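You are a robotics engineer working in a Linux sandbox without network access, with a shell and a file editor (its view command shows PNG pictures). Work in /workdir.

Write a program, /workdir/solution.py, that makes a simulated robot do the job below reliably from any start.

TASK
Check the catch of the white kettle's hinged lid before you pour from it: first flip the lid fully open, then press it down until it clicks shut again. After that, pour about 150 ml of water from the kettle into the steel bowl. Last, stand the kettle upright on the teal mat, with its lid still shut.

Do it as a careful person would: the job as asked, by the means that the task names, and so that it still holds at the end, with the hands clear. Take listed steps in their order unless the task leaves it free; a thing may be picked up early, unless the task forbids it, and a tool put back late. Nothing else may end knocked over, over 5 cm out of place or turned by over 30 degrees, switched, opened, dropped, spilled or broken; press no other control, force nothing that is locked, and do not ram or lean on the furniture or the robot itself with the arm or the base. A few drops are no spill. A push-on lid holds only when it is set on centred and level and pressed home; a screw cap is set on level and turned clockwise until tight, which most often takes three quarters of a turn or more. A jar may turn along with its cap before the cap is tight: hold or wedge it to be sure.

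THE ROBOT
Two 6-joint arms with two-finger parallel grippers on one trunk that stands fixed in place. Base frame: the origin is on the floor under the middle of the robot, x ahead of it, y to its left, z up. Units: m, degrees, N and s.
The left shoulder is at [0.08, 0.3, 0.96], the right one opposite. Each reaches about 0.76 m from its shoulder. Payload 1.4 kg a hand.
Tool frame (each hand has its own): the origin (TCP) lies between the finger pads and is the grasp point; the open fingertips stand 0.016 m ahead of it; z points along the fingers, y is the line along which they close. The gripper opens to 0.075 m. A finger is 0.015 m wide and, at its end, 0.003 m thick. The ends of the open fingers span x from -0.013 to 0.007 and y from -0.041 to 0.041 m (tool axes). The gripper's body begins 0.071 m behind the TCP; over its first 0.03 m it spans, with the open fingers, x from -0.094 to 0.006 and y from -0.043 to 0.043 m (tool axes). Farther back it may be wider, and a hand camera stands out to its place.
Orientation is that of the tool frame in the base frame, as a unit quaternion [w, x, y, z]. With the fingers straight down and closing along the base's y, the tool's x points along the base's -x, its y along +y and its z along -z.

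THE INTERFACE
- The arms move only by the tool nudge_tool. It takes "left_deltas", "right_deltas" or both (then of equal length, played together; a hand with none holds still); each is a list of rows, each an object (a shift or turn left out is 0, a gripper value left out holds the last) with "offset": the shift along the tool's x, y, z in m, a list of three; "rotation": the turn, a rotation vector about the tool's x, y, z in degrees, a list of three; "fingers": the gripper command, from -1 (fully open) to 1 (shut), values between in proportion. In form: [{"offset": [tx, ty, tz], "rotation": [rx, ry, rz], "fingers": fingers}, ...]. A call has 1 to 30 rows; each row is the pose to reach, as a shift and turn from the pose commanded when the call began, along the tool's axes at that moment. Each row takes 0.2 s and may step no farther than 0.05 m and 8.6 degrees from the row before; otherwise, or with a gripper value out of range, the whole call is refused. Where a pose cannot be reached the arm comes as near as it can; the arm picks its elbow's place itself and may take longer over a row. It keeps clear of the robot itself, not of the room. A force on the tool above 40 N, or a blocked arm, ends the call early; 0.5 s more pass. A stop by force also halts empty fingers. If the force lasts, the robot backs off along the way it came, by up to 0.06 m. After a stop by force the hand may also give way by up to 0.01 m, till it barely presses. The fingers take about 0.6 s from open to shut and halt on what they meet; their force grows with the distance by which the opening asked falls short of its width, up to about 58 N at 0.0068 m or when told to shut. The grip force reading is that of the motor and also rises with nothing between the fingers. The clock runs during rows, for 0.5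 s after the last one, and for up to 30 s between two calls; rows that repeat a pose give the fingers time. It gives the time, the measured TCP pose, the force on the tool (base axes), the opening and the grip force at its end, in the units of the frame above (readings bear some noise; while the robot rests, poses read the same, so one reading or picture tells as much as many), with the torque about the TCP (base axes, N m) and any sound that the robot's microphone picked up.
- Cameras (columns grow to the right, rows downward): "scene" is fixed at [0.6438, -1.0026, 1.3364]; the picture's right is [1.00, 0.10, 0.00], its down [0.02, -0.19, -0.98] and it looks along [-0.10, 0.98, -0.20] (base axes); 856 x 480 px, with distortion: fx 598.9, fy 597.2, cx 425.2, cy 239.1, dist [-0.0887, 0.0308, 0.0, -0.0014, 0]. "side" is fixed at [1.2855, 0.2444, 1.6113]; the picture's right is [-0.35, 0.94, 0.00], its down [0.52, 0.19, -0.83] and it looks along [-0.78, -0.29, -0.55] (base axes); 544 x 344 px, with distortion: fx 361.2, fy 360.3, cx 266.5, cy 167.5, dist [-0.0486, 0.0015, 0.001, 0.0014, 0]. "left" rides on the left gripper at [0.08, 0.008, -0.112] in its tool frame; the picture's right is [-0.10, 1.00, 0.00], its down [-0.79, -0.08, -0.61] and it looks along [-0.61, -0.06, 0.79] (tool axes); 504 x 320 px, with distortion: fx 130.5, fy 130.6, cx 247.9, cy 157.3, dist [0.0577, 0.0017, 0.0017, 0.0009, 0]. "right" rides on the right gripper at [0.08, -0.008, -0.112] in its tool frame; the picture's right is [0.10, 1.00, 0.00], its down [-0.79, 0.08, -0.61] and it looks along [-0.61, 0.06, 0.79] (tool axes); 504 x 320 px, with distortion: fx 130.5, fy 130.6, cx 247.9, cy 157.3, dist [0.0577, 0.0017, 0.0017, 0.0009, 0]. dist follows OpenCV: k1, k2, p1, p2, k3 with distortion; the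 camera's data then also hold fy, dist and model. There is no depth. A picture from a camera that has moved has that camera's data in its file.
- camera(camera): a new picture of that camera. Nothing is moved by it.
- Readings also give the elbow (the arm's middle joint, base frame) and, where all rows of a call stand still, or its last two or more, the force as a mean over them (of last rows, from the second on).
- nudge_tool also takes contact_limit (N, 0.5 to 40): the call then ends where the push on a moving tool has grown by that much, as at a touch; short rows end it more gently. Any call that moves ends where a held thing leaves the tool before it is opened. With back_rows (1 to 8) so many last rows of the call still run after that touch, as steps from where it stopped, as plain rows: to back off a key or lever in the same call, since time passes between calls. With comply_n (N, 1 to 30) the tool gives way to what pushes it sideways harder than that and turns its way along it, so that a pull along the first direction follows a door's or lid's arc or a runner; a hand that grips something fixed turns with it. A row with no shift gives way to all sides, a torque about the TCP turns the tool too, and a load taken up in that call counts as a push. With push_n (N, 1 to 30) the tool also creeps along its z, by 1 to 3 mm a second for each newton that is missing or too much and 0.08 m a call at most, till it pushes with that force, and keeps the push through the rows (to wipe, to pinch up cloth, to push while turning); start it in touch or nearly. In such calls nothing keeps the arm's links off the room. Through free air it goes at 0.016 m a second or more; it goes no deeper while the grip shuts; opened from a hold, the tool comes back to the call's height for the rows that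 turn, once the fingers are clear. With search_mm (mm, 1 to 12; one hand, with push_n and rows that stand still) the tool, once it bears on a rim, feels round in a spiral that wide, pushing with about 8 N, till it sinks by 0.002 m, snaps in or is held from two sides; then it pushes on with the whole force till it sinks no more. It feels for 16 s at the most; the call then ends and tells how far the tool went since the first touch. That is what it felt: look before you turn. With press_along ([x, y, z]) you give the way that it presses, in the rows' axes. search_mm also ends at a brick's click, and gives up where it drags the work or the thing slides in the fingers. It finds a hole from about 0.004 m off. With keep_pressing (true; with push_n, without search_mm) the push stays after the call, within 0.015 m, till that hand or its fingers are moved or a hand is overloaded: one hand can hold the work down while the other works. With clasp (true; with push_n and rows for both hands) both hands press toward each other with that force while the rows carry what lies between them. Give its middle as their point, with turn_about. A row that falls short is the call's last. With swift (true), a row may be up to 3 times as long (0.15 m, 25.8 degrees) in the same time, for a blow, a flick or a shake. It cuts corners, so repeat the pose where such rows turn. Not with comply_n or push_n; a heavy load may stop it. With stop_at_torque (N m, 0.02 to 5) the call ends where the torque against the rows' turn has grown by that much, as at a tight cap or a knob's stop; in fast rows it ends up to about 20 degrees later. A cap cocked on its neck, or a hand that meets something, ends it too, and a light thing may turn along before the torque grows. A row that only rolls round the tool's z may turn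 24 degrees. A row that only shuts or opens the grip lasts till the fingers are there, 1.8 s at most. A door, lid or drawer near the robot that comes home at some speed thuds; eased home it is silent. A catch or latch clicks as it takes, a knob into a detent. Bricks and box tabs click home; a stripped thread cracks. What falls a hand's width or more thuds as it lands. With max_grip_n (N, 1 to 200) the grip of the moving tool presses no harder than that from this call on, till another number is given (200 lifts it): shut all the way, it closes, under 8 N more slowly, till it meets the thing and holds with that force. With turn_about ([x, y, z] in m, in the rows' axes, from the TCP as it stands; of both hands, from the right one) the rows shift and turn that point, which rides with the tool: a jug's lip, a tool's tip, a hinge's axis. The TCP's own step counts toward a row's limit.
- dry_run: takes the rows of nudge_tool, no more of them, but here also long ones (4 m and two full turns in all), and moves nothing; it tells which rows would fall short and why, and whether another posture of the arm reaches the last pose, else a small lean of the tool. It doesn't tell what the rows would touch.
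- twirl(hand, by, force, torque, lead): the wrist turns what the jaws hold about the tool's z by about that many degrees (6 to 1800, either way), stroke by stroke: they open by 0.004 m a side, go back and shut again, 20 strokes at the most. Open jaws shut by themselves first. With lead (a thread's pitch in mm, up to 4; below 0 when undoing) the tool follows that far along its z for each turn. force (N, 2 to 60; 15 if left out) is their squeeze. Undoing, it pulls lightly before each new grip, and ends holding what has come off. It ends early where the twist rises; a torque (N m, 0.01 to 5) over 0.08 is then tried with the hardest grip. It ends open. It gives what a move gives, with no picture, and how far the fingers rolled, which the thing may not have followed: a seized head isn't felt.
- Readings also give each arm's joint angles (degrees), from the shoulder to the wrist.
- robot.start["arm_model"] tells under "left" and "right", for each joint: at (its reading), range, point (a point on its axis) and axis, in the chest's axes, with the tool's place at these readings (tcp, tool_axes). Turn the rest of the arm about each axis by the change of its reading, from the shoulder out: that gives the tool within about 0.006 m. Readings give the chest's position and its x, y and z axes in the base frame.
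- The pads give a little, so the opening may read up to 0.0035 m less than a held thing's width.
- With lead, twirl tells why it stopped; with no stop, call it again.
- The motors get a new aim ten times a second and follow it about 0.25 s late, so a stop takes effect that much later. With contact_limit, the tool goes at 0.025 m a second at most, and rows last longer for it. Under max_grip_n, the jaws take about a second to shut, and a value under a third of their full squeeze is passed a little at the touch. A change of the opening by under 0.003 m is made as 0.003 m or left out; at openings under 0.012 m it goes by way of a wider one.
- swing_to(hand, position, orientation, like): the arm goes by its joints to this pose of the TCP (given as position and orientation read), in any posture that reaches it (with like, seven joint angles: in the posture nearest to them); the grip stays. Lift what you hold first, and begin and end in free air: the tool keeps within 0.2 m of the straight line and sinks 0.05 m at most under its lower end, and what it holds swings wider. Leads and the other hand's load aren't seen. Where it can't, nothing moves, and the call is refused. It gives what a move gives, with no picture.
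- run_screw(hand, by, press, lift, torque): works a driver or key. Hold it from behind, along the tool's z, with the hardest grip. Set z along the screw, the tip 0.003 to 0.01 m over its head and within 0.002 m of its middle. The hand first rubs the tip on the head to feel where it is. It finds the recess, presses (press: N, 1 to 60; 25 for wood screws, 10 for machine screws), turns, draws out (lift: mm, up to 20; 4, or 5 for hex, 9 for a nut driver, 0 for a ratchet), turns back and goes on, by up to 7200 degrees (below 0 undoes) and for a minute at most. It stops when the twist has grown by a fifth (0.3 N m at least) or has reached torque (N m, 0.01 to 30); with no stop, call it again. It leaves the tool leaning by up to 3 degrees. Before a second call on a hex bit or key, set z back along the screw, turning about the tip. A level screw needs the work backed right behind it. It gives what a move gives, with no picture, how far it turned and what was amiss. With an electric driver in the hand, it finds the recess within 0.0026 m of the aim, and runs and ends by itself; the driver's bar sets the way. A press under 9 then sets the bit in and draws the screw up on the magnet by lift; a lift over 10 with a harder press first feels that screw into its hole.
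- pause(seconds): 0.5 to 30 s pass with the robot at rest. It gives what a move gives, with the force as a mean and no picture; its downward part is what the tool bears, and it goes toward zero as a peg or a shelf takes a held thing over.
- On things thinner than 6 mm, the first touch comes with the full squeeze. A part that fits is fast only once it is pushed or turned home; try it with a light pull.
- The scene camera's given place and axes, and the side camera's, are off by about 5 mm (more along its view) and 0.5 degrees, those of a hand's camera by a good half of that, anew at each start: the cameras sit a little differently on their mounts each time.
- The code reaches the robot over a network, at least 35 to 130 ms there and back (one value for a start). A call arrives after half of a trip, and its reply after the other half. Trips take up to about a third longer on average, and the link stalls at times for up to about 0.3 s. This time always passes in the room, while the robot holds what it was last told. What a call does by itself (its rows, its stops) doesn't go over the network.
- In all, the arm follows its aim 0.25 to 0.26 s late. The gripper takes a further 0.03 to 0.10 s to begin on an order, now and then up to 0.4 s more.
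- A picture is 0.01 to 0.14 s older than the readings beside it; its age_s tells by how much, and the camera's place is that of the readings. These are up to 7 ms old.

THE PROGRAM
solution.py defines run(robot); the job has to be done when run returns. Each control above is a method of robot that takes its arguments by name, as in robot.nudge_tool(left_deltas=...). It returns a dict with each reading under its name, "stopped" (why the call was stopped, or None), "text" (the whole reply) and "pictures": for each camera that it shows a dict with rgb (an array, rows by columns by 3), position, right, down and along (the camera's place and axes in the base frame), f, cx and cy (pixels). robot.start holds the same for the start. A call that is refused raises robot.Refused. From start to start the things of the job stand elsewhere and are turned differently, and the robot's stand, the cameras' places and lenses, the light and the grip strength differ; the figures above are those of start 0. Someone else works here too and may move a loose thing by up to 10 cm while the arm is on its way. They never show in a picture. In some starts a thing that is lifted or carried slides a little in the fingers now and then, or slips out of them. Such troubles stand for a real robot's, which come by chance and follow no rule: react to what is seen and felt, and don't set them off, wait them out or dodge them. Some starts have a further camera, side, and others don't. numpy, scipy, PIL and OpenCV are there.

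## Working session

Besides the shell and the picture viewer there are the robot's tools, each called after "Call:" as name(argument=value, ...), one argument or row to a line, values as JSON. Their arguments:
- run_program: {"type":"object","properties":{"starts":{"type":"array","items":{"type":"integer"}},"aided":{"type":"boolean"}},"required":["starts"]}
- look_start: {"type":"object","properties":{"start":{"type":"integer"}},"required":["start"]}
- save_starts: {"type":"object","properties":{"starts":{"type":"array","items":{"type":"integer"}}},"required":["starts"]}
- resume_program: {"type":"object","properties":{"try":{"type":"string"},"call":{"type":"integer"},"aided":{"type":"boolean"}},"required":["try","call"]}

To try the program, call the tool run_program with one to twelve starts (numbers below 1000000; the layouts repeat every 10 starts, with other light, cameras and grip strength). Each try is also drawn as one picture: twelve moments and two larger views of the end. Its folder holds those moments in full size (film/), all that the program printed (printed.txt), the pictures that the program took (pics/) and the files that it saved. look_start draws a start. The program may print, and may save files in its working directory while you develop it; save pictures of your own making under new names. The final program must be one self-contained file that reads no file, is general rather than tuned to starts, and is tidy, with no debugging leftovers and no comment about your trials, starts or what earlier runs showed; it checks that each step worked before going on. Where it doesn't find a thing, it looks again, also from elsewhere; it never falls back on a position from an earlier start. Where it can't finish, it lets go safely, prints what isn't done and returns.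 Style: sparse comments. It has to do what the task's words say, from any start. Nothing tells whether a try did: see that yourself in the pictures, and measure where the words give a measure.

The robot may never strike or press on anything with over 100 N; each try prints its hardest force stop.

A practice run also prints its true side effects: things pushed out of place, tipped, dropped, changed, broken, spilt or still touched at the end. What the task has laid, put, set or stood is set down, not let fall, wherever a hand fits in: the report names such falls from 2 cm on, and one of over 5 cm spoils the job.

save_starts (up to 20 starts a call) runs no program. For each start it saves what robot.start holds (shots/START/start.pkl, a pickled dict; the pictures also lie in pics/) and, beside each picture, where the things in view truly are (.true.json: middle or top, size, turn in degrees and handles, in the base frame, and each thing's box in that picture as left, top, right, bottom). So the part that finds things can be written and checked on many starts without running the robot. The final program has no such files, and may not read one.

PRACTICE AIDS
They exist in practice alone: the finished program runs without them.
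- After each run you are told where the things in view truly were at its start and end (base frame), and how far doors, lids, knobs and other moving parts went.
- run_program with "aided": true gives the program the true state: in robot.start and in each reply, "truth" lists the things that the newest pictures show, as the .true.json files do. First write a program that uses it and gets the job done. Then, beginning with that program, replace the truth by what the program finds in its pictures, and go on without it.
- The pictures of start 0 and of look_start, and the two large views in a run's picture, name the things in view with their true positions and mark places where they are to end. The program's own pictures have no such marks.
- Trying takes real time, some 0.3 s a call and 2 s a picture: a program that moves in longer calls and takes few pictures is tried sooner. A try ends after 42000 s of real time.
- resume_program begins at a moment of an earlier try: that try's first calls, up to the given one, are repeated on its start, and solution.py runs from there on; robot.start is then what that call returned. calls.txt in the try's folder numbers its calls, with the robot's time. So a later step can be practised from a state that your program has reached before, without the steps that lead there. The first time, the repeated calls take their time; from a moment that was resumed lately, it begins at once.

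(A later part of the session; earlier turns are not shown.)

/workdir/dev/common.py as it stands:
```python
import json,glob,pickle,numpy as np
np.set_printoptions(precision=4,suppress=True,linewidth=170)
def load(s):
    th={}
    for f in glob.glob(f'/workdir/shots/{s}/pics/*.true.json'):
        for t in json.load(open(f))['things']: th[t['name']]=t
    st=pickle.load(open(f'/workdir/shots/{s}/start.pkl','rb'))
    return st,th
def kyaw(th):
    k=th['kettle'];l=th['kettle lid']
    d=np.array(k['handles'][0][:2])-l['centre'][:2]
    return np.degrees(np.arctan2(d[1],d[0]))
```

```bash
cd /workdir; cat src/d_job.py
```

```text
# ---- the job

def grasp(lean, azimuth, place):
    """The tool coming from this azimuth, leaning down, with its camera below."""
    return pose(turn(Z, azimuth) @ turn(Y, -90 - lean) @ turn(Z, 180), place)


def knob_grasp(lean, azimuth=0, lid=0):
    return grasp(lean, azimuth, apply(about(HINGE, Y, lid), KNOB)) @ pose(p=(0.002, 0, -0.008))


def handle_grasp(side):
    """From the side, with one finger through the handle, and the way back out."""
    out = Y if side == "right" else -Y
    T = pose(turn(Y, -3.9), (0.1263, 0, 0.085)) @ grasp(15, heading(out), -0.028 * out) @ pose(p=(-0.002, 0, -0.016))
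    return T, out


def mass_centre(tilt):
    return np.array([np.interp(tilt, [0, 90], [0.012, 0.004]), 0, np.interp(tilt, [0, 70, 95], [0.06, 0.075, 0.09])])


def pouring(bowl, azimuth, tilt):
    """The kettle tilted toward the azimuth, its spout well inside the bowl's rim and its body clear of it."""
    inside, t = 0.08, np.radians(np.maximum(tilt, 1))
    height = np.maximum(np.minimum(inside / np.tan(t) + 0.04, 0.195 * np.cos(t) + 0.045), 0.05)
    spout = bowl - (BOWL_RADIUS - inside) * radial(azimuth) + np.multiply.outer(BOWL_HEIGHT + height, Z)
    return pose(turn(Z, azimuth + 180) @ turn(Y, -tilt), spout) @ pose(p=-SPOUT)


def around(place, reach, yaws):
    steps = np.arange(-reach, reach + 0.001, 0.02)
    return np.array([standing(place + (x, y, 0), yaws) for x in steps for y in steps if np.hypot(x, y) <= reach + 0.001]).reshape(-1, 4, 4)


def retry(action, recover, times=3):
    for left in reversed(range(times)):
        try:
            return action()
        except Trouble:
            if not left:
                raise
            recover()


HAND_SPREAD = [0.015, 0.015, 0.015, 3, 3, 4]
NUDGES = np.array([(0, 0, 0)] + [(x, y, z) for x in (-1, 1) for y in (-1, 1) for z in (-1, 1)]) * 0.011
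HALF_OPEN = -0.3


class Job:
    def __init__(self, robot):
        self.link = Link(robot)
        self.left, self.right = Arm(self.link, "left"), Arm(self.link, "right")
        self.fixed = [name for name in ("scene", "side") if name in robot.start["pictures"]]
        self.level = {}
        self.kettle = self.bowl = self.mat = self.home = None
        self.holder = self.held = None  # the arm on the handle, and its tool in the kettle's frame
        self.weight = 10
        self.exits = {}  # for a hand at the kettle: its way out

    # -- finding

    def fixed_views(self):
        views = []
        for name in self.fixed:
            view = self.link.view(name)
            if name not in self.level:  # the bowl's apparent size tells how far the camera's pitch is off
                T, score = find_round(view, bowl_outline)
                self.level[name] = np.clip(T[2, 3] - TABLE, -0.025, 0.025) if score > 0.45 else 0
            view.T[2, 3] -= self.level[name]
            views.append(view)
        return views

    def find(self, name, finder, views=None):
        """Gives the place on the table and the views and poses that agree on it."""
        free = [arm for arm in (self.left, self.right) if arm is not self.holder and arm not in self.exits]
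        for yaw in (None, -50, 5, 35):
            if yaw is not None:
                for arm in free:
                    self.rest(arm, yaw if arm is free[0] else -50)
                views = self.fixed_views() + [arm.view() for arm in free]
            found = [(view, *finder(view)) for view in views or self.fixed_views()]
            _, best, top = max(found, key=lambda f: f[2])
            if top > 0.36:
                found = [f for f in found if f[2] > 0.36 and apart(f[1], best)[0] < 0.05]
                place = np.average([T[:3, 3] for _, T, _ in found], 0, [score ** 2 for _, _, score in found])
                return np.r_[place[:2], TABLE], found
        raise Trouble(f"the {name} is not to be seen")

    def find_kettle(self, views=None):
        place, found = self.find("kettle", lambda view: find_round(view, round_outline), views)
        yaws = np.arange(0, 360, 5)
        self.kettle = standing(place, yaws[np.argmax(sum(yaw_scores(view, T, yaws) for view, T, _ in found))])

    def find_bowl(self, views=None):
        self.bowl = self.find("bowl", lambda view: find_round(view, bowl_outline), views)[0]

    def find_mat(self, views=None):
        self.mat = self.find("mat", find_mat, views)[0] + MAT_HEIGHT * Z

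    def survey(self):
        views = self.fixed_views()
        self.find_bowl(views)
        self.find_kettle(views)
        self.find_mat(views)

    def sight(self, arm, K, wide=False, any_yaw=False):
        """The kettle's pose as this hand's camera sees it, that is with the hand's own errors."""
        view = arm.view()
        T, score = fit(view, kettle_outline, K, HAND_SPREAD, (6, 4, 3, 3, 3))
        if wide or score < 0.55:
            T, score = best_of([(T, score)] + [fit(view, kettle_outline, K, HAND_SPREAD, (12, 8, 6, 4, 3, 3), d) for d in NUDGES])
        if any_yaw:
            yaws = yaw_of(T) + np.arange(0, 360, 5)
            turned = K @ standing((0, 0, 0), yaws[np.argmax(yaw_scores(view, T, yaws))] - yaw_of(K))
            T, score = best_of([(T, score)] + [fit(view, kettle_outline, turned, HAND_SPREAD, (12, 8, 6, 4, 3, 3), d) for d in NUDGES])
        if score < 0.42:
            raise Trouble(f"the {arm.side} hand has lost sight of the kettle")
        return T

    # -- going to and from the kettle

    def room(self, T, balls=HAND):
        return clearance(T, balls, self.bowl, BOWL_RADIUS, BOWL_HEIGHT)

    def travel(self, arm, target):
        """A free move, over the top where the direct way passes near the kettle or the bowl."""
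        options = []
        for rise in (0, 0.06, 0.12):
            q = arm.chain.inverse(np.array([arm.goal, target]))
            middle = q.mean(0) - rise * np.array([0, 200, 0, 0, 0, 0])
            way = arm.way([arm.chain.forward(middle), target], True)[4:-4]
            free = min(self.room(way).min(), clearance(way, HAND, self.kettle[:3, 3], 0.1, 0.225).min()) if self.kettle is not None else 1
            options.append((min(free, 0.04) - 0.01 * rise, middle))
        arm.go(arm.chain.forward(max(options, key=lambda o: o[0])[1]), target, by_joints=True, step=0.038)

    def rest(self, arm, yaw=-25):
        arm.bias = np.zeros(6)
        self.travel(arm, arm.chain.forward([yaw, -30, 85, 65, 90, 0]))

    def close_in(self, arm, K, hold, offsets):
        """Goes to a grasp in stages, with a look after each."""
        for offset in offsets:
            self.exits[arm] = [K @ shift(hold, d) for d in offsets[-2::-1]]
            arm.settle(K @ shift(hold, offset), 0.002 + 0.02 * norm(offset), fingers=HALF_OPEN)
            K, before = self.sight(arm, K), K
            if apart(K @ hold, before @ hold)[0] > 0.03:
                raise Trouble("the kettle has moved")
        if apart(arm.now, K @ hold)[0] > 0.003:
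            arm.settle(K @ hold)
        return K

    def withdraw(self, arm):
        if arm in self.exits:
            arm.relax()
            arm.grip(HALF_OPEN, max_grip_n=200)
            if arm is self.holder:
                self.holder = None
            arm.go(*self.exits.pop(arm), step=0.025)

    def start_over(self, *arms):
        for arm in arms:
            self.withdraw(arm)
            self.rest(arm)
        self.survey()

    def hover(self):
        """Brings the left camera over the kettle."""
        arm, place = self.left, self.kettle[:3, 3]
        azimuth = heading(arm.chain.base - place)
        spots = np.array([standing(place, azimuth) @ shift(knob_grasp(30), (back, 0, 0.06)) for back in np.arange(0.06, 0.25, 0.02)])
        self.travel(arm, spots[np.argmax(np.minimum(arm.chain.margin(spots), 8))])
        return self.sight(arm, self.kettle, True, True)

    def take_knob(self, K, lean, azimuth):
        arm, hold = self.left, knob_grasp(lean, azimuth)
        arm.go(K @ shift(hold, 0.04 * Z), by_joints=True, fingers=HALF_OPEN)
        K = self.close_in(arm, self.sight(arm, K), hold, [0.035 * Z, 0.012 * Z, 0 * Z])
        arm.grip(1, max_grip_n=200)
        if not 0.016 < arm.opening < 0.028:
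            raise Trouble("the knob is not between the fingers")
        return self.sight(arm, K)

    def take_handle(self, arm):
        hold, out = handle_grasp(arm.side)
        start = 0.09 * out + (0.02, 0, 0.1)
        self.travel(arm, self.kettle @ shift(hold, start))
        K = self.sight(arm, self.kettle, True)
        K = self.close_in(arm, K, hold, [start, 0.08 * out + 0.015 * Z, 0.045 * out + 0.004 * Z, 0 * Z][1:])
        self.exits[arm].append(K @ shift(hold, start))
        arm.grip(1, max_grip_n=200)
        self.holder, self.held = arm, inv(K) @ arm.now
        self.look_at_grip()
        self.home = arm.now @ inv(self.held)

    def look_at_grip(self):
        arm = self.holder
        if not 0.014 < arm.opening < 0.03:
            raise Trouble("the handle is not between the fingers")
        K, view = arm.now @ inv(self.held), arm.view()
        spread, pivot = [0.004, 0.004, 0.015, 5, 5, 8], self.held[:3, 3]
        T, score = fit(view, kettle_outline, K, spread, (8, 6, 4, 3, 3, 3), pivot=pivot)
        if score < 0.5:
            T, score = best_of([fit(view, kettle_outline, K @ about(pivot, X, a), spread, (16, 12, 8, 6, 4, 3, 3), d * Z, pivot)
                                for a in (-8, 0, 8) for d in (-0.03, -0.015, 0, 0.015)])
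        if score < 0.35:
            raise Trouble("the kettle has slipped in the fingers")
        self.held = inv(T) @ arm.now

    # -- turning the kettle's handle toward the robot

    def handle_margin(self, arm, K):
        """Degrees to spare for taking and lifting a kettle that stands so; a hand near the bowl counts against it."""
        hold, out = handle_grasp(arm.side)
        before, centre = K @ shift(hold, 0.08 * out + 0.015 * Z), apply(inv(hold), mass_centre(0))
        return np.min([arm.chain.margin(before), arm.chain.margin(K @ shift(hold, 0.05 * Z), -self.weight * Z, centre),
                       200 * (np.min([self.room(before), self.room(K @ hold), self.room(K, BODY)], 0) - 0.02)], 0)

    def working_margin(self, K):
        hold = handle_grasp("right")[0]
        knob = [self.left.chain.margin(K @ knob_grasp(45), -25 * Z, np.zeros(3)), self.left.chain.margin(K @ shift(knob_grasp(45), 0.035 * Z))]
        raised = self.right.chain.margin(self.raised(K) @ hold, -self.weight * Z, apply(inv(hold), mass_centre(0)))
        return np.min([self.handle_margin(self.right, K), 2 * np.min(knob, 0), raised + 3], 0)

    def raised(self, K):
        return shift(K, 0.165 * Z + 0.04 * radial(heading(self.right.chain.base - K[..., :3, 3])))

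    def plan_stroke(self, K):
        """Lean and azimuth of the grasp, and the turn and shift of the next stroke."""
        chain, place, yaw = self.left.chain, K[:3, 3], yaw_of(K)
        spots = around(place, 0.12, np.arange(140, 191, 5))
        target = spots[np.argmax(np.minimum(self.working_margin(spots), 15) - 50 * norm(spots[:, :3, 3] - place, axis=1))]
        avoid = heading(self.bowl - place) if norm(self.bowl - place) < 0.29 else 30
        wanted, way = (yaw_of(target) - avoid) % 360 - (yaw - avoid) % 360, target[:3, 3] - place
        if abs(wanted) < min(norm(way) / 0.0012, 40):  # the kettle slides easily only while it turns
            wanted = 60 if wanted >= 0 else -60
        way = way * min(1, 0.0006 * min(abs(wanted), 80) / (norm(way) + 1e-6))
        facing, azimuths, options = heading(chain.base - place), np.arange(-60, 61, 5), []
        for lean in range(45, 19, -5):
            first, last = [np.minimum(*[chain.margin(standing(p + up, facing + azimuths) @ knob_grasp(lean)) for up in (0, 0.04 * Z)]) > 4
                           for p in (place, place + way)]
            first &= (lean > 42) | (np.abs(wrap(facing + azimuths - yaw)) > 32)  # keeps the camera off the handle
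            for a in azimuths[first] if last.any() else []:
                sweep = np.clip(wanted, azimuths[last][0] - a, azimuths[last][-1] - a)
                options.append((abs(wanted - sweep) + 1.2 * (45 - lean) + 0.1 * abs(a + sweep / 2), lean, facing + a - yaw, sweep))
        if not options:
            raise Trouble("the knob is out of reach")
        return (*min(options)[1:], way)

    def face_handle(self):
        arm, K = self.left, self.hover()
        for _ in range(7):
            place, _ = self.find("kettle", lambda view: fit(view, round_outline, pose(p=np.r_[K[:2, 3], TABLE]), FIXED_SPREAD, (12, 8, 6, 4, 3, 2)))
            self.kettle = standing(place, yaw_of(K))
            if self.working_margin(self.kettle) > 6:
                return K
            lean, azimuth, sweep, way = self.plan_stroke(self.kettle)
            K = self.take_knob(K, lean, azimuth)
            hold = inv(K) @ arm.goal
            stroke = [shift(K @ standing((0, 0, 0), sweep * t), way * t) for t in np.linspace(0, 1, 9)[1:]]
            self.exits[arm] = [shift(stroke[-1] @ hold, 0.04 * Z)]
            arm.go(*[T @ hold for T in stroke], step=0.018)
            self.withdraw(arm)
            K = self.sight(arm, stroke[-1], True, True)
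        raise Trouble("the handle won't come round")

    # -- the lid

    def lid_angle(self, K, knob):
        arm = apply(inv(K) @ self.left.now, knob) - HINGE
        return np.degrees(np.arctan2(arm[2], -arm[0]) - np.arctan2(*((KNOB - HINGE)[[2, 0]] * [1, -1])))

    def pull_catch(self, K):
        """Pulls the knob up harder and harder while the other hand holds the kettle down."""
        left, right = self.left, self.right
        at_knob = apply(inv(self.held), KNOB)
        for pull in range(4, 36, 2):
            height = left.now[2, 3] - apply(right.now, at_knob)[2]
            right.go(right.goal, force=max(pull - 4, 0) * Z, point=at_knob)
            left.go(left.goal, force=-pull * Z, point=np.zeros(3))
            if left.opening < 0.006:
                break
            if left.now[2, 3] - apply(right.now, at_knob)[2] - height > 0.015:
                right.go(right.goal, force=0 * Z, step=0.06)
                return
        right.go(right.goal, force=0 * Z, step=0.06)
        raise Trouble("the catch hasn't let go")

    def swing_lid(self, K, knob, to):
        angles = np.linspace(self.lid_angle(K, knob), to, 8)[1:]
        offset = KNOB - apply(knob_grasp(45), knob)
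        self.left.go(*[K @ shift(knob_grasp(np.interp(a, [0, 82], [45, 25]), 0, a), offset) for a in angles], force=0 * Z, step=0.012)

    def press_lid(self):
        arm, clicks = self.left, self.link.clicks
        for push in range(4, 37, 4):
            arm.go(arm.goal, force=push * Z, point=np.zeros(3))
            if self.link.clicks > clicks:
                break
        arm.go(arm.goal, force=0 * Z)
        return self.link.clicks > clicks

    def check_lid(self):
        left = self.left
        K = self.face_handle()
        left.go(K @ shift(knob_grasp(35), (0.03, 0, 0.05)), by_joints=True)
        self.take_handle(self.right)
        K = self.take_knob(self.sight(left, K, True), 45, 0)
        knob = apply(inv(left.now) @ K, KNOB)
        self.pull_catch(K)
        self.swing_lid(K, knob, 92)
        self.link.call("pause", seconds=1)
        opened = self.lid_angle(K, knob) > 76 and left.opening > 0.006
        clicks = self.link.clicks
        self.swing_lid(K, knob, 0)
        shut = self.link.clicks > clicks or self.press_lid()
        if not (opened and shut):
            raise Trouble("the lid hasn't clicked shut" if opened else "the lid hasn't opened fully")
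        self.withdraw(left)
        self.rest(left)

    # -- carrying

    def carry(self, *poses, tilt=0, step=0.045):
        self.holder.go(*[K @ self.held for K in poses], force=-self.weight * Z, point=apply(inv(self.held), mass_centre(tilt)), step=step)

    def lift(self):
        arm = self.holder
        self.home = arm.now @ inv(self.held)
        arm.bias = np.zeros(6)
        arm.go(arm.now, force=-0.75 * self.weight * Z, point=apply(inv(self.held), mass_centre(0)), step=0.04)
        for _ in range(4):
            self.carry(shift(self.home, 0.05 * Z), step=0.025)
            self.weight, before = np.clip(arm.load(arm.point), 5, 16), self.weight
            if abs(self.weight - before) < 1:
                break
        self.look_at_grip()
        if (arm.now @ inv(self.held))[2, 3] < self.home[2, 3] + 0.015:
            raise Trouble("the kettle hasn't come up")

    def set_down(self, K):
        arm = self.holder
        self.carry(shift(K, 0.05 * Z))
        self.look_at_grip()
        self.carry(shift(K, 0.025 * Z), step=0.015)
        arm.go(K @ self.held, force=-0.7 * self.weight * Z, step=0.015)
        arm.go(arm.goal, force=0 * Z)
        self.look_at_grip()
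        self.home = arm.now @ inv(self.held)
        hold, out = handle_grasp(arm.side)
        self.exits[arm] = [shift(arm.now, K[:3, :3] @ d) for d in (0.045 * out + 0.004 * Z, 0.08 * out + 0.015 * Z, 0.09 * out + (0.02, 0, 0.1))]

    # -- pouring

    def weigh(self, first, second, tilt):
        """Rocks the wrist up at one pose and down at the next, so that its friction cancels."""
        arm, loads = self.holder, []
        arm.point = apply(inv(self.held), mass_centre(tilt))
        for K, rock in ((first, 2), (second, -2)):
            arm.goal, arm.force = K @ self.planned, -self.weight * Z
            arm.hop(arm.aim(arm.goal, arm.force, arm.point, rock * np.eye(6)[3]))
            loads.append(arm.load(arm.point))
        return np.mean(loads)

    def plan_pour(self):
        tilts, azimuths = np.array([0, 45, 70, 85, 106]), np.arange(-100, -19, 5)
        centre = apply(inv(self.held), mass_centre(70))
        margins = [self.right.chain.margin(pouring(self.bowl, a, tilts) @ self.held, -self.weight * Z, centre).min() for a in azimuths]
        return azimuths[np.argmax(margins)]

    def pour(self):
        self.find_bowl()
        spot = self.kettle
        self.lift()
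        azimuth = self.plan_pour()
        at = lambda tilt: pouring(self.bowl, azimuth, tilt)
        self.carry(self.raised(spot), at(0))
        self.look_at_grip()
        self.carry(at(20), at(45), tilt=45)
        self.look_at_grip()
        self.dose(at)
        self.carry(at(45), tilt=45)
        self.look_at_grip()
        self.carry(at(20), self.raised(spot))

    # -- putting it on the mat

    def plan_stand(self, arm):
        spots = standing(self.mat, np.arange(130, 260, 5))
        margins = self.handle_margin(arm, spots)
        return spots[np.argmax(margins)], margins.max()

    def hand_over(self):
        place = self.kettle[:3, 3]
        spots = around(place, 0.08, np.arange(180, 226, 5))
        margins = np.minimum(self.handle_margin(self.left, spots), self.handle_margin(self.right, spots))
        self.kettle = spots[np.argmax(np.minimum(margins, 12) - 30 * norm(spots[:, :3, 3] - place, axis=1))]
        self.set_down(self.kettle)
        self.withdraw(self.right)
        self.rest(self.right)

    def stand_on_mat(self):
        self.find_mat()
        if self.plan_stand(self.right)[1] < 4:
            self.hand_over()
            self.find_kettle()
            retry(lambda: self.take_handle(self.left), lambda: self.start_over(self.left))
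            self.lift()
        arm = self.holder
        target = self.plan_stand(arm)[0]
        for _ in range(3):
            self.set_down(target)
            views = self.fixed_views()
            self.find_mat(views)
            self.find_kettle(views)
            miss = (self.mat - self.kettle[:3, 3]) * [1, 1, 0]
            if norm(miss) < 0.018:
                break
            target = shift(target, miss)
            self.lift()
        self.withdraw(arm)
        self.rest(arm)

    def prepare(self):
        for arm in (self.left, self.right):
            self.rest(arm)
        self.survey()


def run(robot):
    job = Job(robot)
    job.prepare()
    job.check_lid()
    job.pour()
    job.stand_on_mat()
```

```bash
cd /workdir; cat dev/t_job.py; cat dev/nv.py; cat dev/mont.py; ls runs | tail -5
```

```text
import sys; sys.path.insert(0,'/workdir/dev')
for f in ('a_geom.py','b_see.py','c_arm.py','d_job.py'): exec(open('/workdir/src/'+f).read())
from common import *
import time
class Fake:
    class Refused(Exception): pass
    def __init__(s,st): s.start=st
    def camera(s,camera): return s.start
for s in [0,1,2,3,4,5,6,7,8,9,10,13,19]:
    st,th=load(s); j=Job(Fake(st)); t0=time.time(); j.survey(); t1=time.time()
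    print(s,np.round((j.kettle[:2,3]-th['kettle lid']['centre'][:2])*1000),round(wrap(yaw_of(j.kettle)-kyaw(th))),np.round((j.bowl[:2]-th['steel mixing bowl']['centre'][:2])*1000),np.round((j.mat[:2]-th['silicone mat']['centre'][:2])*1000),round(t1-t0,1))
    K=j.kettle
    for i in range(6):
        m=j.working_margin(K)
        if m>6: break
        lean,az,sw,way=j.plan_stroke(K); print('    m',round(m,1),'yaw',round(yaw_of(K)),lean,round(wrap(az)),round(sw),way); K=standing(K[:3,3]+way,yaw_of(K)+sw)
    j.kettle=K; j.held=handle_grasp('right')[0]; az=j.plan_pour()
    c=apply(inv(j.held),mass_centre(70)); mp=j.right.chain.margin(pouring(j.bowl,az,np.array([0,45,70,85,106]))@j.held,-10*Z,c)
    j.right.goal=shift(K,0.05*Z)@j.held; way=j.right.way([j.raised(K)@j.held]+[pouring(j.bowl,az,t)@j.held for t in (0,20,45,70,100,45,20)]+[j.raised(K)@j.held])
    spots=around(K[:3,3],0.08,np.arange(180,226,5)); mg=np.minimum(j.handle_margin(j.left,spots),j.handle_margin(j.right,spots)); i=np.argmax(np.minimum(mg,12)-30*norm(spots[:,:3,3]-K[:3,3],axis=1))
    print('   final',K[:2,3],round(yaw_of(K)),round(m,1),'pour',az,mp.round(),'way margin',j.right.chain.margin(way,-10*Z,c).min().round(),'room',j.room(way).min().round(3),j.room(way@inv(j.held),BODY).min().round(3),
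      '| stand',[(round(yaw_of(j.plan_stand(a)[0])),round(j.plan_stand(a)[1],1)) for a in (j.right,j.left)],'over',spots[i][:2,3],round(yaw_of(spots[i])),mg[i].round(1),round(time.time()-t1,1))
import sys; sys.path.insert(0,'/workdir/dev')
for f in ('a_geom.py','b_see.py'): exec(open('/workdir/src/'+f).read())
from common import *
from mont import mont
ALL=[0,1,2,3,4,5,6,7,8,9,10,11,13,14,15,16,17,18,19]
def pview(path):
    p=json.load(open(path[:-4]+'.json')); p['rgb']=cv2.imread(path)[...,::-1]; return View(p)
def trueK(th): return standing(th['kettle lid']['centre'][:2]+[0.9],kyaw(th))
def draw(v,T,outline,S=1.3,label=''):
    im=cv2.resize(v.rgb[...,::-1].astype('uint8'),None,fx=S,fy=S,interpolation=cv2.INTER_CUBIC)
    cs,_=cv2.findContours(cv2.resize(v.mask,None,fx=S,fy=S),cv2.RETR_LIST,cv2.CHAIN_APPROX_NONE); cv2.drawContours(im,cs,-1,(255,0,0))
    P,n,o,sl,w=match(v,T,outline,3)
    for u,oo,s,ww in zip(v.project(P),o,sl,w): cv2.circle(im,tuple(np.round((u+.5)*S-.5).astype(int)),1 if S<1.2 else 2,(0,255,0) if ww>0.3 and abs(oo)<1.2*s else (0,0,255),-1)
    cv2.putText(im,label,(3,14),0,0.45,(0,255,255),1)
    return im
#!/usr/bin/env python3
# mont.py out cols scale files[:x0,y0,x1,y1]...
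import sys,cv2,numpy as np,os
def mont(ims,cols,out):
    h=max(i.shape[0] for i in ims);w=max(i.shape[1] for i in ims)
    ims=[cv2.copyMakeBorder(i,0,h-i.shape[0],0,w-i.shape[1],0) for i in ims]
    while len(ims)%cols: ims.append(np.zeros_like(ims[0]))
    cv2.imwrite(out,np.vstack([np.hstack(ims[i:i+cols]) for i in range(0,len(ims),cols)]))
if __name__=='__main__':
    out,cols,width=sys.argv[1],int(sys.argv[2]),int(sys.argv[3])
    ims=[]
    for f in sys.argv[4:]:
        f,*c=f.split(':');im=cv2.imread(f)
        if c:
            x0,y0,x1,y1=map(int,c[0].split(','));im=im[y0:y1,x0:x1]
        s=width/im.shape[1];im=cv2.resize(im,None,fx=s,fy=s,interpolation=cv2.INTER_CUBIC if s>1 else cv2.INTER_AREA)
        cv2.putText(im,os.path.basename(f)[:-4],(3,14),0,0.45,(0,255,255),1);ims.append(im)
    mont(ims,cols,out)
018_start2
019_start2
020_start2
021_start2
022_start2
```

Call:
run_program(
  starts=[0,2,4,5],
  aided=true,
)

```text
start 0: the program crashed; ended at 68 s after 50 calls; force stops 0; side effects: none; picture: runs/023_start0/film.png
truly, at the start (base frame, m): kettle lid middle [0.467, 0.134, 1.099], turned to -0.0 degrees (shut 0.0, open 82.0); kettle middle [0.495, 0.133, 0.998], turned -3.0 degrees; steel mixing bowl middle [0.498, -0.248, 0.962], turned 97.0 degrees; silicone mat middle [0.749, 0.045, 0.903], turned 90.0 degrees; silicone spatula middle [0.468, -0.531, 0.906], turned -90.0 degrees; kettle switch middle [0.515, 0.035, 0.922], turned to -0.0 degrees (shut 0.0, open 14.0); medium glass beaker middle [0.701, 0.24, 0.947], turned -102.0 degrees; rinsing beaker middle [0.724, 0.367, 0.963], turned -82.0 degrees; cream jar lid middle [0.665, -0.55, 0.949], turned -80.0 degrees
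truly, at the end (base frame, m): kettle lid middle [0.451, 0.118, 1.099], turned to -0.0 degrees (shut 0.0, open 82.0); kettle middle [0.423, 0.124, 0.998], turned 169.0 degrees; steel mixing bowl middle [0.498, -0.248, 0.962], turned 97.0 degrees; silicone mat middle [0.749, 0.045, 0.903], turned 90.0 degrees; kettle switch middle [0.418, 0.223, 0.922], turned to 0.0 degrees (shut 0.0, open 14.0); medium glass beaker middle [0.701, 0.24, 0.947], turned -102.0 degrees; rinsing beaker middle [0.724, 0.367, 0.963], turned -82.0 degrees
truly, parts that move: kettle lid turns from 0 (shut) to 82 (open) degrees: -0 at the start, -0 to -0 on the way, -0 at the end; kettle switch turns from 0 (shut) to 14 (open) degrees: -0 at the start, -0 to -0 on the way, 0 at the end
  86 #36]   sight l 0.56 K [0.476 0.110 0.895] yaw -110 up [0.00 0.08] tool [-0.008 -0.005  0.236]  lid -0.0 [0.473, 0.123, 1.099] yaw -98.0 tilt 0 foot 0.9
[  47.7    88 #38]   sight l 0.59 K [0.479 0.113 0.896] yaw -109 up [-0.01  0.07] tool [-0.008 -0.005  0.223]  lid -0.0 [0.473, 0.123, 1.099] yaw -98.0 tilt 0 foot 0.9
[  49.2    90 #40]   sight l 0.59 K [0.477 0.113 0.895] yaw -109 up [-0.00  0.07] tool [-0.007 -0.006  0.224]  lid 0.0 [0.473, 0.123, 1.099] yaw -98.0 tilt 0 foot 0.9
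[  49.2    90 #40] == take_knob gaps 0.0224 0.0751
[  57.0   106 #42]      go l F 0.0 at [0.4624 0.1258 1.1282] err [-0. -1.  0.] lag [ 0.1 -0.2  0.3 -0.4 -0.1  0.2] 0.0224
[  59.4   109 #44] == withdraw gaps 0.0486 0.0751
[  59.4   110 #45]   sight l 0.66 K [0.439 0.111 0.906] yaw 170 up [0.06 0.02] tool [-0.007 -0.011  0.254]  lid -0.0 [0.451, 0.118, 1.099] yaw 169.0 tilt 0 foot 0.9
[  59.4   113 #47] find kettle [0.443 0.115 0.900] [np.float64(0.44), np.float64(0.57)]  lid -0.0 [0.451, 0.118, 1.099] yaw 169.0 tilt 0 foot 0.9
[  68.2   121 #50] TROUBLE in sight the right hand has lost sight of the kettle best 0.32  lid -0.0 [0.451, 0.118, 1.099] yaw 169.0 tilt 0 foot 0.9
[  68.2   121 #50] TROUBLE in take_handle the right hand has lost sight of the kettle best 0.32  lid -0.0 [0.451, 0.118, 1.099] yaw 169.0 tilt 0 foot 0.9
[  68.2   121 #50] TROUBLE in check_lid the right hand has lost sight of the kettle best 0.32  lid -0.0 [0.451, 0.118, 1.099] yaw 169.0 tilt 0 foot 0.9
Traceback (most recent call last):
  File "solution.py", line 965, in run
    job.check_lid()
    ~~~~~~~~~~~~~^^
  File "solution.py", line 1000, in new
    try: r = old(self, *a, **k)
             ~~~^^^^^^^^^^^^^^^
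  File "solution.py", line 839, in check_lid
    self.take_handle(self.right)
    ~~~~~~~~~~~~~~~~^^^^^^^^^^^^
  File "solution.py", line 1000, in new
    try: r = old(self, *a, **k)
             ~~~^^^^^^^^^^^^^^^
  File "solution.py", line 720, in take_handle
    K = self.sight(arm, self.kettle, True)
  File "solution.py", line 1000, in new
    try: r = old(self, *a, **k)
             ~~~^^^^^^^^^^^^^^^
  File "solution.py", line 650, in sight
    raise Trouble(f"the {arm.side} hand has lost sight of the kettle")
<run_path>.Trouble: the right hand has lost sight of the kettle

start 2: the program crashed; ended at 165 s after 201 calls; force stops 0; side effects: kettle is still touched; picture: runs/023_start2/film.png
truly, at the start (base frame, m): kettle lid middle [0.484, 0.241, 1.099], turned to -0.0 degrees (shut 0.0, open 82.0); kettle middle [0.456, 0.24, 0.998], turned -177.0 degrees; steel mixing bowl middle [0.546, -0.155, 0.962], turned -142.0 degrees; silicone mat middle [0.713, 0.143, 0.903], turned 102.0 degrees; silicone spatula middle [0.468, -0.481, 0.906], turned -90.0 degrees; cream jar lid middle [0.665, -0.5, 0.949], turned -80.0 degrees; cream jar middle [0.665, -0.5, 0.926], turned -80.0 degrees; cream jar lid middle [0.645, -0.625, 0.949], turned -60.0 degrees
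truly, at the end (base frame, m): kettle lid middle [0.713, 0.138, 1.106], turned to -0.0 degrees (shut 0.0, open 82.0); kettle middle [0.688, 0.13, 1.005], turned -159.0 degrees; steel mixing bowl middle [0.546, -0.155, 0.962], turned -142.0 degrees; silicone mat middle [0.713, 0.143, 0.903], turned 102.0 degrees; kettle switch middle [0.632, 0.212, 0.929], turned to 0.0 degrees (shut 0.0, open 14.0); medium glass beaker middle [0.701, 0.321, 0.947], turned -102.0 degrees; rinsing beaker middle [0.724, 0.448, 0.963], turned -82.0 degrees; blender cord middle [0.964, 0.263, 0.908]
truly, parts that move: kettle lid turns from 0 (shut) to 82 (open) degrees: -0 at the start, -0 to 82 on the way, -0 at the end; kettle switch turns from 0 (shut) to 14 (open) degrees: -0 at the start, -0 to -0 on the way, 0 at the end
t [0.3201 0.1936 1.0443] err [-1.  0. -9.] lag [-0.0  2.9  4.3 12.9  2.4  5.6] 0.0214
[ 145.1   279 #171]   grip l 0.66 0.0214 held [0.129 0.013 0.109] [ 0.03  0.98 -0.18] com [ 0.0269  0.1219 -0.0110] K [0.410 0.278 0.928] up [ 0.10 -0.02  0.99] W 10.41  lid -0.0 [0.428, 0.261, 1.114] yaw -147.0 tilt 6 foot 0.905
[ 145.1   279 #171] == lift gaps 0.0214 0.0486
[ 145.1   279 #171] stand left -160 13.9
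[ 151.6   292 #179]   grip l 0.79 0.0216 held [0.129 0.013 0.109] [ 0.04  0.99 -0.17] com [ 0.0277  0.1216 -0.0125] K [0.715 0.154 0.964] up [-0.02 -0.02  1.00] W 10.41  lid -0.0 [0.712, 0.138, 1.148] yaw -159.0 tilt 3 foot 0.942
[ 153.3   295 #181]      go l F -10.4 at [0.5976 0.0905 1.0483] err [1. 2. 8.] lag [-0.0  3.8  3.1 15.1  2.7  6.3] 0.0216
[ 156.3   301 #185]      go l F -7.3 at [0.5958 0.0900 1.0290] err [-1.  2. 14.] lag [-0.2  2.1  1.7 10.9  1.3  5.6] 0.0216
[ 157.7   304 #186]      go l F 0.0 at [0.5959 0.0903 1.0255] err [-1.  2. 11.] lag [-0.2 -0.9 -0.9  1.5  0.3  1.5] 0.0216
[ 157.7   305 #187]   grip l 0.81 0.0216 held [0.130 0.013 0.109] [ 0.05  0.99 -0.15] com [ 0.0285  0.1216 -0.0141] K [0.709 0.150 0.913] up [ 0.03 -0.00  1.00] W 10.41  lid -0.0 [0.714, 0.139, 1.106] yaw -160.0 tilt 1 foot 0.906
[ 157.7   305 #187] == set_down gaps 0.0216 0.0486
[ 164.4   325 #201] TROUBLE in find the mat is not to be seen best 0.58  lid -0.0 [0.713, 0.138, 1.106] yaw -159.0 tilt 1 foot 0.906
[ 164.4   325 #201] TROUBLE in stand_on_mat the mat is not to be seen best 0.58  lid -0.0 [0.713, 0.138, 1.106] yaw -159.0 tilt 1 foot 0.906
Traceback (most recent call last):
  File "solution.py", line 967, in run
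    job.stand_on_mat()
    ~~~~~~~~~~~~~~~~^^
  File "solution.py", line 1000, in new
    try: r = old(self, *a, **k)
             ~~~^^^^^^^^^^^^^^^
  File "solution.py", line 946, in stand_on_mat
    self.find_mat(views)
    ~~~~~~~~~~~~~^^^^^^^
  File "solution.py", line 631, in find_mat
    self.mat = self.find("mat", find_mat, views)[0] + MAT_HEIGHT * Z
               ~~~~~~~~~^^^^^^^^^^^^^^^^^^^^^^^^
  File "solution.py", line 1000, in new
    try: r = old(self, *a, **k)
             ~~~^^^^^^^^^^^^^^^
  File "solution.py", line 620, in find
    raise Trouble(f"the {name} is not to be seen")
<run_path>.Trouble: the mat is not to be seen

start 4: the program crashed; ended at 196 s after 238 calls; force stops 0; side effects: kettle is still touched; picture: runs/023_start4/film.png
truly, at the start (base frame, m): kettle lid middle [0.493, 0.021, 1.099], turned to -0.0 degrees (shut 0.0, open 82.0); kettle middle [0.484, -0.006, 0.998], turned -109.0 degrees; steel mixing bowl middle [0.51, -0.353, 0.962], turned 2.0 degrees; silicone mat middle [0.7, -0.058, 0.903], turned -90.0 degrees; silicone spatula middle [0.468, -0.631, 0.906], turned -90.0 degrees; kettle switch middle [0.384, 0.004, 0.922], turned to -0.0 degrees (shut 0.0, open 14.0); rinsing beaker middle [0.724, 0.248, 0.963], turned -82.0 degrees; medium glass beaker middle [0.701, 0.121, 0.947], turned -102.0 degrees
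truly, at the end (base frame, m): kettle lid middle [0.708, -0.055, 1.108], turned to -0.0 degrees (shut 0.0, open 82.0); kettle middle [0.691, -0.036, 1.007], turned 124.0 degrees; steel mixing bowl middle [0.51, -0.353, 0.962], turned 2.0 degrees; silicone mat middle [0.7, -0.058, 0.903], turned -90.0 degrees; medium glass beaker middle [0.701, 0.121, 0.947], turned -102.0 degrees; kettle switch middle [0.757, 0.034, 0.927], turned to 0.0 degrees (shut 0.0, open 14.0); rinsing beaker middle [0.724, 0.248, 0.963], turned -82.0 degrees; blender cord middle [0.964, 0.113, 0.908]
truly, parts that move: kettle lid turns from 0 (shut) to 82 (open) degrees: -0 at the start, -0 to 72.6 on the way, -0 at the end; kettle switch turns from 0 (shut) to 14 (open) degrees: -0 at the start, -0 to -0 on the way, 0 at the end
#212]      go r F -9.0 at [0.6210 0.0458 1.0292] err [ -2.  -0. -20.] lag [-0.0  5.1  3.9 12.2 -1.6  5.5] 0.0211
[ 181.1   371 #213]   grip r 0.62 0.0211 held [ 0.124 -0.012  0.091] [ 0.00 -0.96 -0.29] com [ 0.0073 -0.1167 -0.0090] K [ 0.686 -0.058  0.935] up [0.06 0.01 1.00] W 9.86  lid -0.0 [0.684, -0.054, 1.132] yaw 124.0 tilt 6 foot 0.923
[ 181.1   371 #213] == lift gaps 0.0486 0.0211
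[ 182.1   374 #215]   grip r 0.68 0.0211 held [ 0.125 -0.012  0.091] [ 0.01 -0.96 -0.28] com [ 0.0080 -0.1172 -0.0090] K [ 0.724 -0.056  0.964] up [-0.01 -0.02  1.00] W 9.86  lid -0.0 [0.707, -0.054, 1.162] yaw 124.0 tilt 3 foot 0.955
[ 183.8   378 #217]      go r F -9.9 at [0.6515 0.0456 1.0246] err [-2.  1.  2.] lag [ 0.1  4.4  3.3 13.6 -1.3  6.7] 0.0211
[ 187.6   386 #222]      go r F -6.9 at [0.6521 0.0468 1.0026] err [-2.  2.  5.] lag [ 0.1  2.9  2.2  9.3 -0.9  4.8] 0.0211
[ 189.0   389 #223]      go r F 0.0 at [0.6513 0.0476 0.9993] err [-3.  3.  2.] lag [ 0.2 -0.3 -0.0  0.3 -0.2  1.4] 0.0211
[ 189.0   390 #224]   grip r 0.57 0.0211 held [ 0.125 -0.012  0.090] [ 0.01 -0.96 -0.29] com [ 0.0087 -0.1169 -0.0093] K [ 0.720 -0.053  0.904] up [ 0.01 -0.04  1.00] W 9.86  lid -0.0 [0.708, -0.055, 1.108] yaw 124.0 tilt 3 foot 0.903
[ 189.0   390 #224] == set_down gaps 0.0486 0.0211
[ 195.9   414 #238] TROUBLE in find the mat is not to be seen best 0.55  lid -0.0 [0.708, -0.055, 1.108] yaw 124.0 tilt 3 foot 0.903
[ 195.9   414 #238] TROUBLE in stand_on_mat the mat is not to be seen best 0.55  lid -0.0 [0.708, -0.055, 1.108] yaw 124.0 tilt 3 foot 0.903
Traceback (most recent call last):
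  File "solution.py", line 967, in run
    job.stand_on_mat()
    ~~~~~~~~~~~~~~~~^^
  File "solution.py", line 1000, in new
    try: r = old(self, *a, **k)
             ~~~^^^^^^^^^^^^^^^
  File "solution.py", line 946, in stand_on_mat
    self.find_mat(views)
    ~~~~~~~~~~~~~^^^^^^^
  File "solution.py", line 631, in find_mat
    self.mat = self.find("mat", find_mat, views)[0] + MAT_HEIGHT * Z
               ~~~~~~~~~^^^^^^^^^^^^^^^^^^^^^^^^
  File "solution.py", line 1000, in new
    try: r = old(self, *a, **k)
             ~~~^^^^^^^^^^^^^^^
  File "solution.py", line 620, in find
    raise Trouble(f"the {name} is not to be seen")
<run_path>.Trouble: the mat is not to be seen

start 5: the program crashed; ended at 81 s after 90 calls; force stops 0; side effects: kettle lid is still touched; kettle is still touched; picture: runs/023_start5/film.png
truly, at the start (base frame, m): kettle lid middle [0.439, 0.095, 1.099], turned to -0.0 degrees (shut 0.0, open 82.0); kettle middle [0.433, 0.123, 0.998], turned 103.0 degrees; steel mixing bowl middle [0.455, -0.21, 0.962], turned -177.0 degrees; silicone mat middle [0.716, -0.019, 0.903], turned 9.0 degrees; kettle switch middle [0.522, 0.168, 0.922], turned to -0.0 degrees (shut 0.0, open 14.0); silicone spatula middle [0.468, -0.581, 0.906], turned -90.0 degrees; medium glass beaker middle [0.701, 0.188, 0.947], turned -102.0 degrees; rinsing beaker middle [0.724, 0.315, 0.963], turned -82.0 degrees
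truly, at the end (base frame, m): kettle lid middle [0.439, 0.106, 1.102], turned to 3.0 degrees (shut 0.0, open 82.0); kettle middle [0.42, 0.127, 0.998], turned 133.0 degrees; steel mixing bowl middle [0.455, -0.21, 0.962], turned -177.0 degrees; silicone mat middle [0.716, -0.019, 0.903], turned 9.0 degrees; kettle switch middle [0.474, 0.21, 0.922], turned to 0.0 degrees (shut 0.0, open 14.0); medium glass beaker middle [0.701, 0.188, 0.947], turned -102.0 degrees; rinsing beaker middle [0.724, 0.315, 0.963], turned -82.0 degrees
truly, parts that move: kettle lid turns from 0 (shut) to 82 (open) degrees: -0 at the start, -0 to 79.4 on the way, 3 at the end; kettle switch turns from 0 (shut) to 14 (open) degrees: -0 at the start, -0 to -0 on the way, 0 at the end
 l F 4.0 at [0.4472 0.0941 1.1383] err [-3.  3.  4.] lag [ 0.3 -1.8 -0.5 -3.4  0.6 -0.7] 0.0227
[  80.7   163 #89] TROUBLE in press_lid a move was refused (it found no way there; nothing moved) best 0  lid 10.7 [0.438, 0.107, 1.109] yaw 133.0 tilt 0 foot 0.9
[  80.7   163 #89] TROUBLE in check_lid a move was refused (it found no way there; nothing moved) best 0  lid 10.7 [0.438, 0.107, 1.109] yaw 133.0 tilt 0 foot 0.9
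Traceback (most recent call last):
  File "solution.py", line 408, in call
    self.reply = getattr(self.robot, name)(**arguments)
                 ~~~~~~~~~~~~~~~~~~~~~~~~~^^^^^^^^^^^^^
Refused: it found no way there; nothing moved

The above exception was the direct cause of the following exception:

Traceback (most recent call last):
  File "solution.py", line 965, in run
    job.check_lid()
    ~~~~~~~~~~~~~^^
  File "solution.py", line 1000, in new
    try: r = old(self, *a, **k)
             ~~~^^^^^^^^^^^^^^^
  File "solution.py", line 848, in check_lid
    shut = self.link.clicks > clicks or self.press_lid()
                                        ~~~~~~~~~~~~~~^^
  File "solution.py", line 1000, in new
    try: r = old(self, *a, **k)
             ~~~^^^^^^^^^^^^^^^
  File "solution.py", line 829, in press_lid
    arm.go(arm.goal, force=push * Z, point=np.zeros(3))
    ~~~~~~^^^^^^^^^^^^^^^^^^^^^^^^^^^^^^^^^^^^^^^^^^^^^
  File "solution.py", line 1030, in go
    _go(self, *t, **k)
    ~~~^^^^^^^^^^^^^^^
  File "solution.py", line 494, in go
    self.hop(T)
    ~~~~~~~~^^^
  File "solution.py", line 464, in hop
    reply = self.link.call("swing_to", hand=self.side, position=T[:3, 3].tolist(), like=np.insert(self.chain.inverse(T), 2, 0).tolist(),
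  File "solution.py", line 983, in call
    r = _call(self, name, **kw); self.n = getattr(self, 'n', 0) + 1
  File "solution.py", line 410, in call
    raise Trouble(f"a move was refused ({refusal})") from refusal
<run_path>.Trouble: a move was refused (it found no way there; nothing moved)
```

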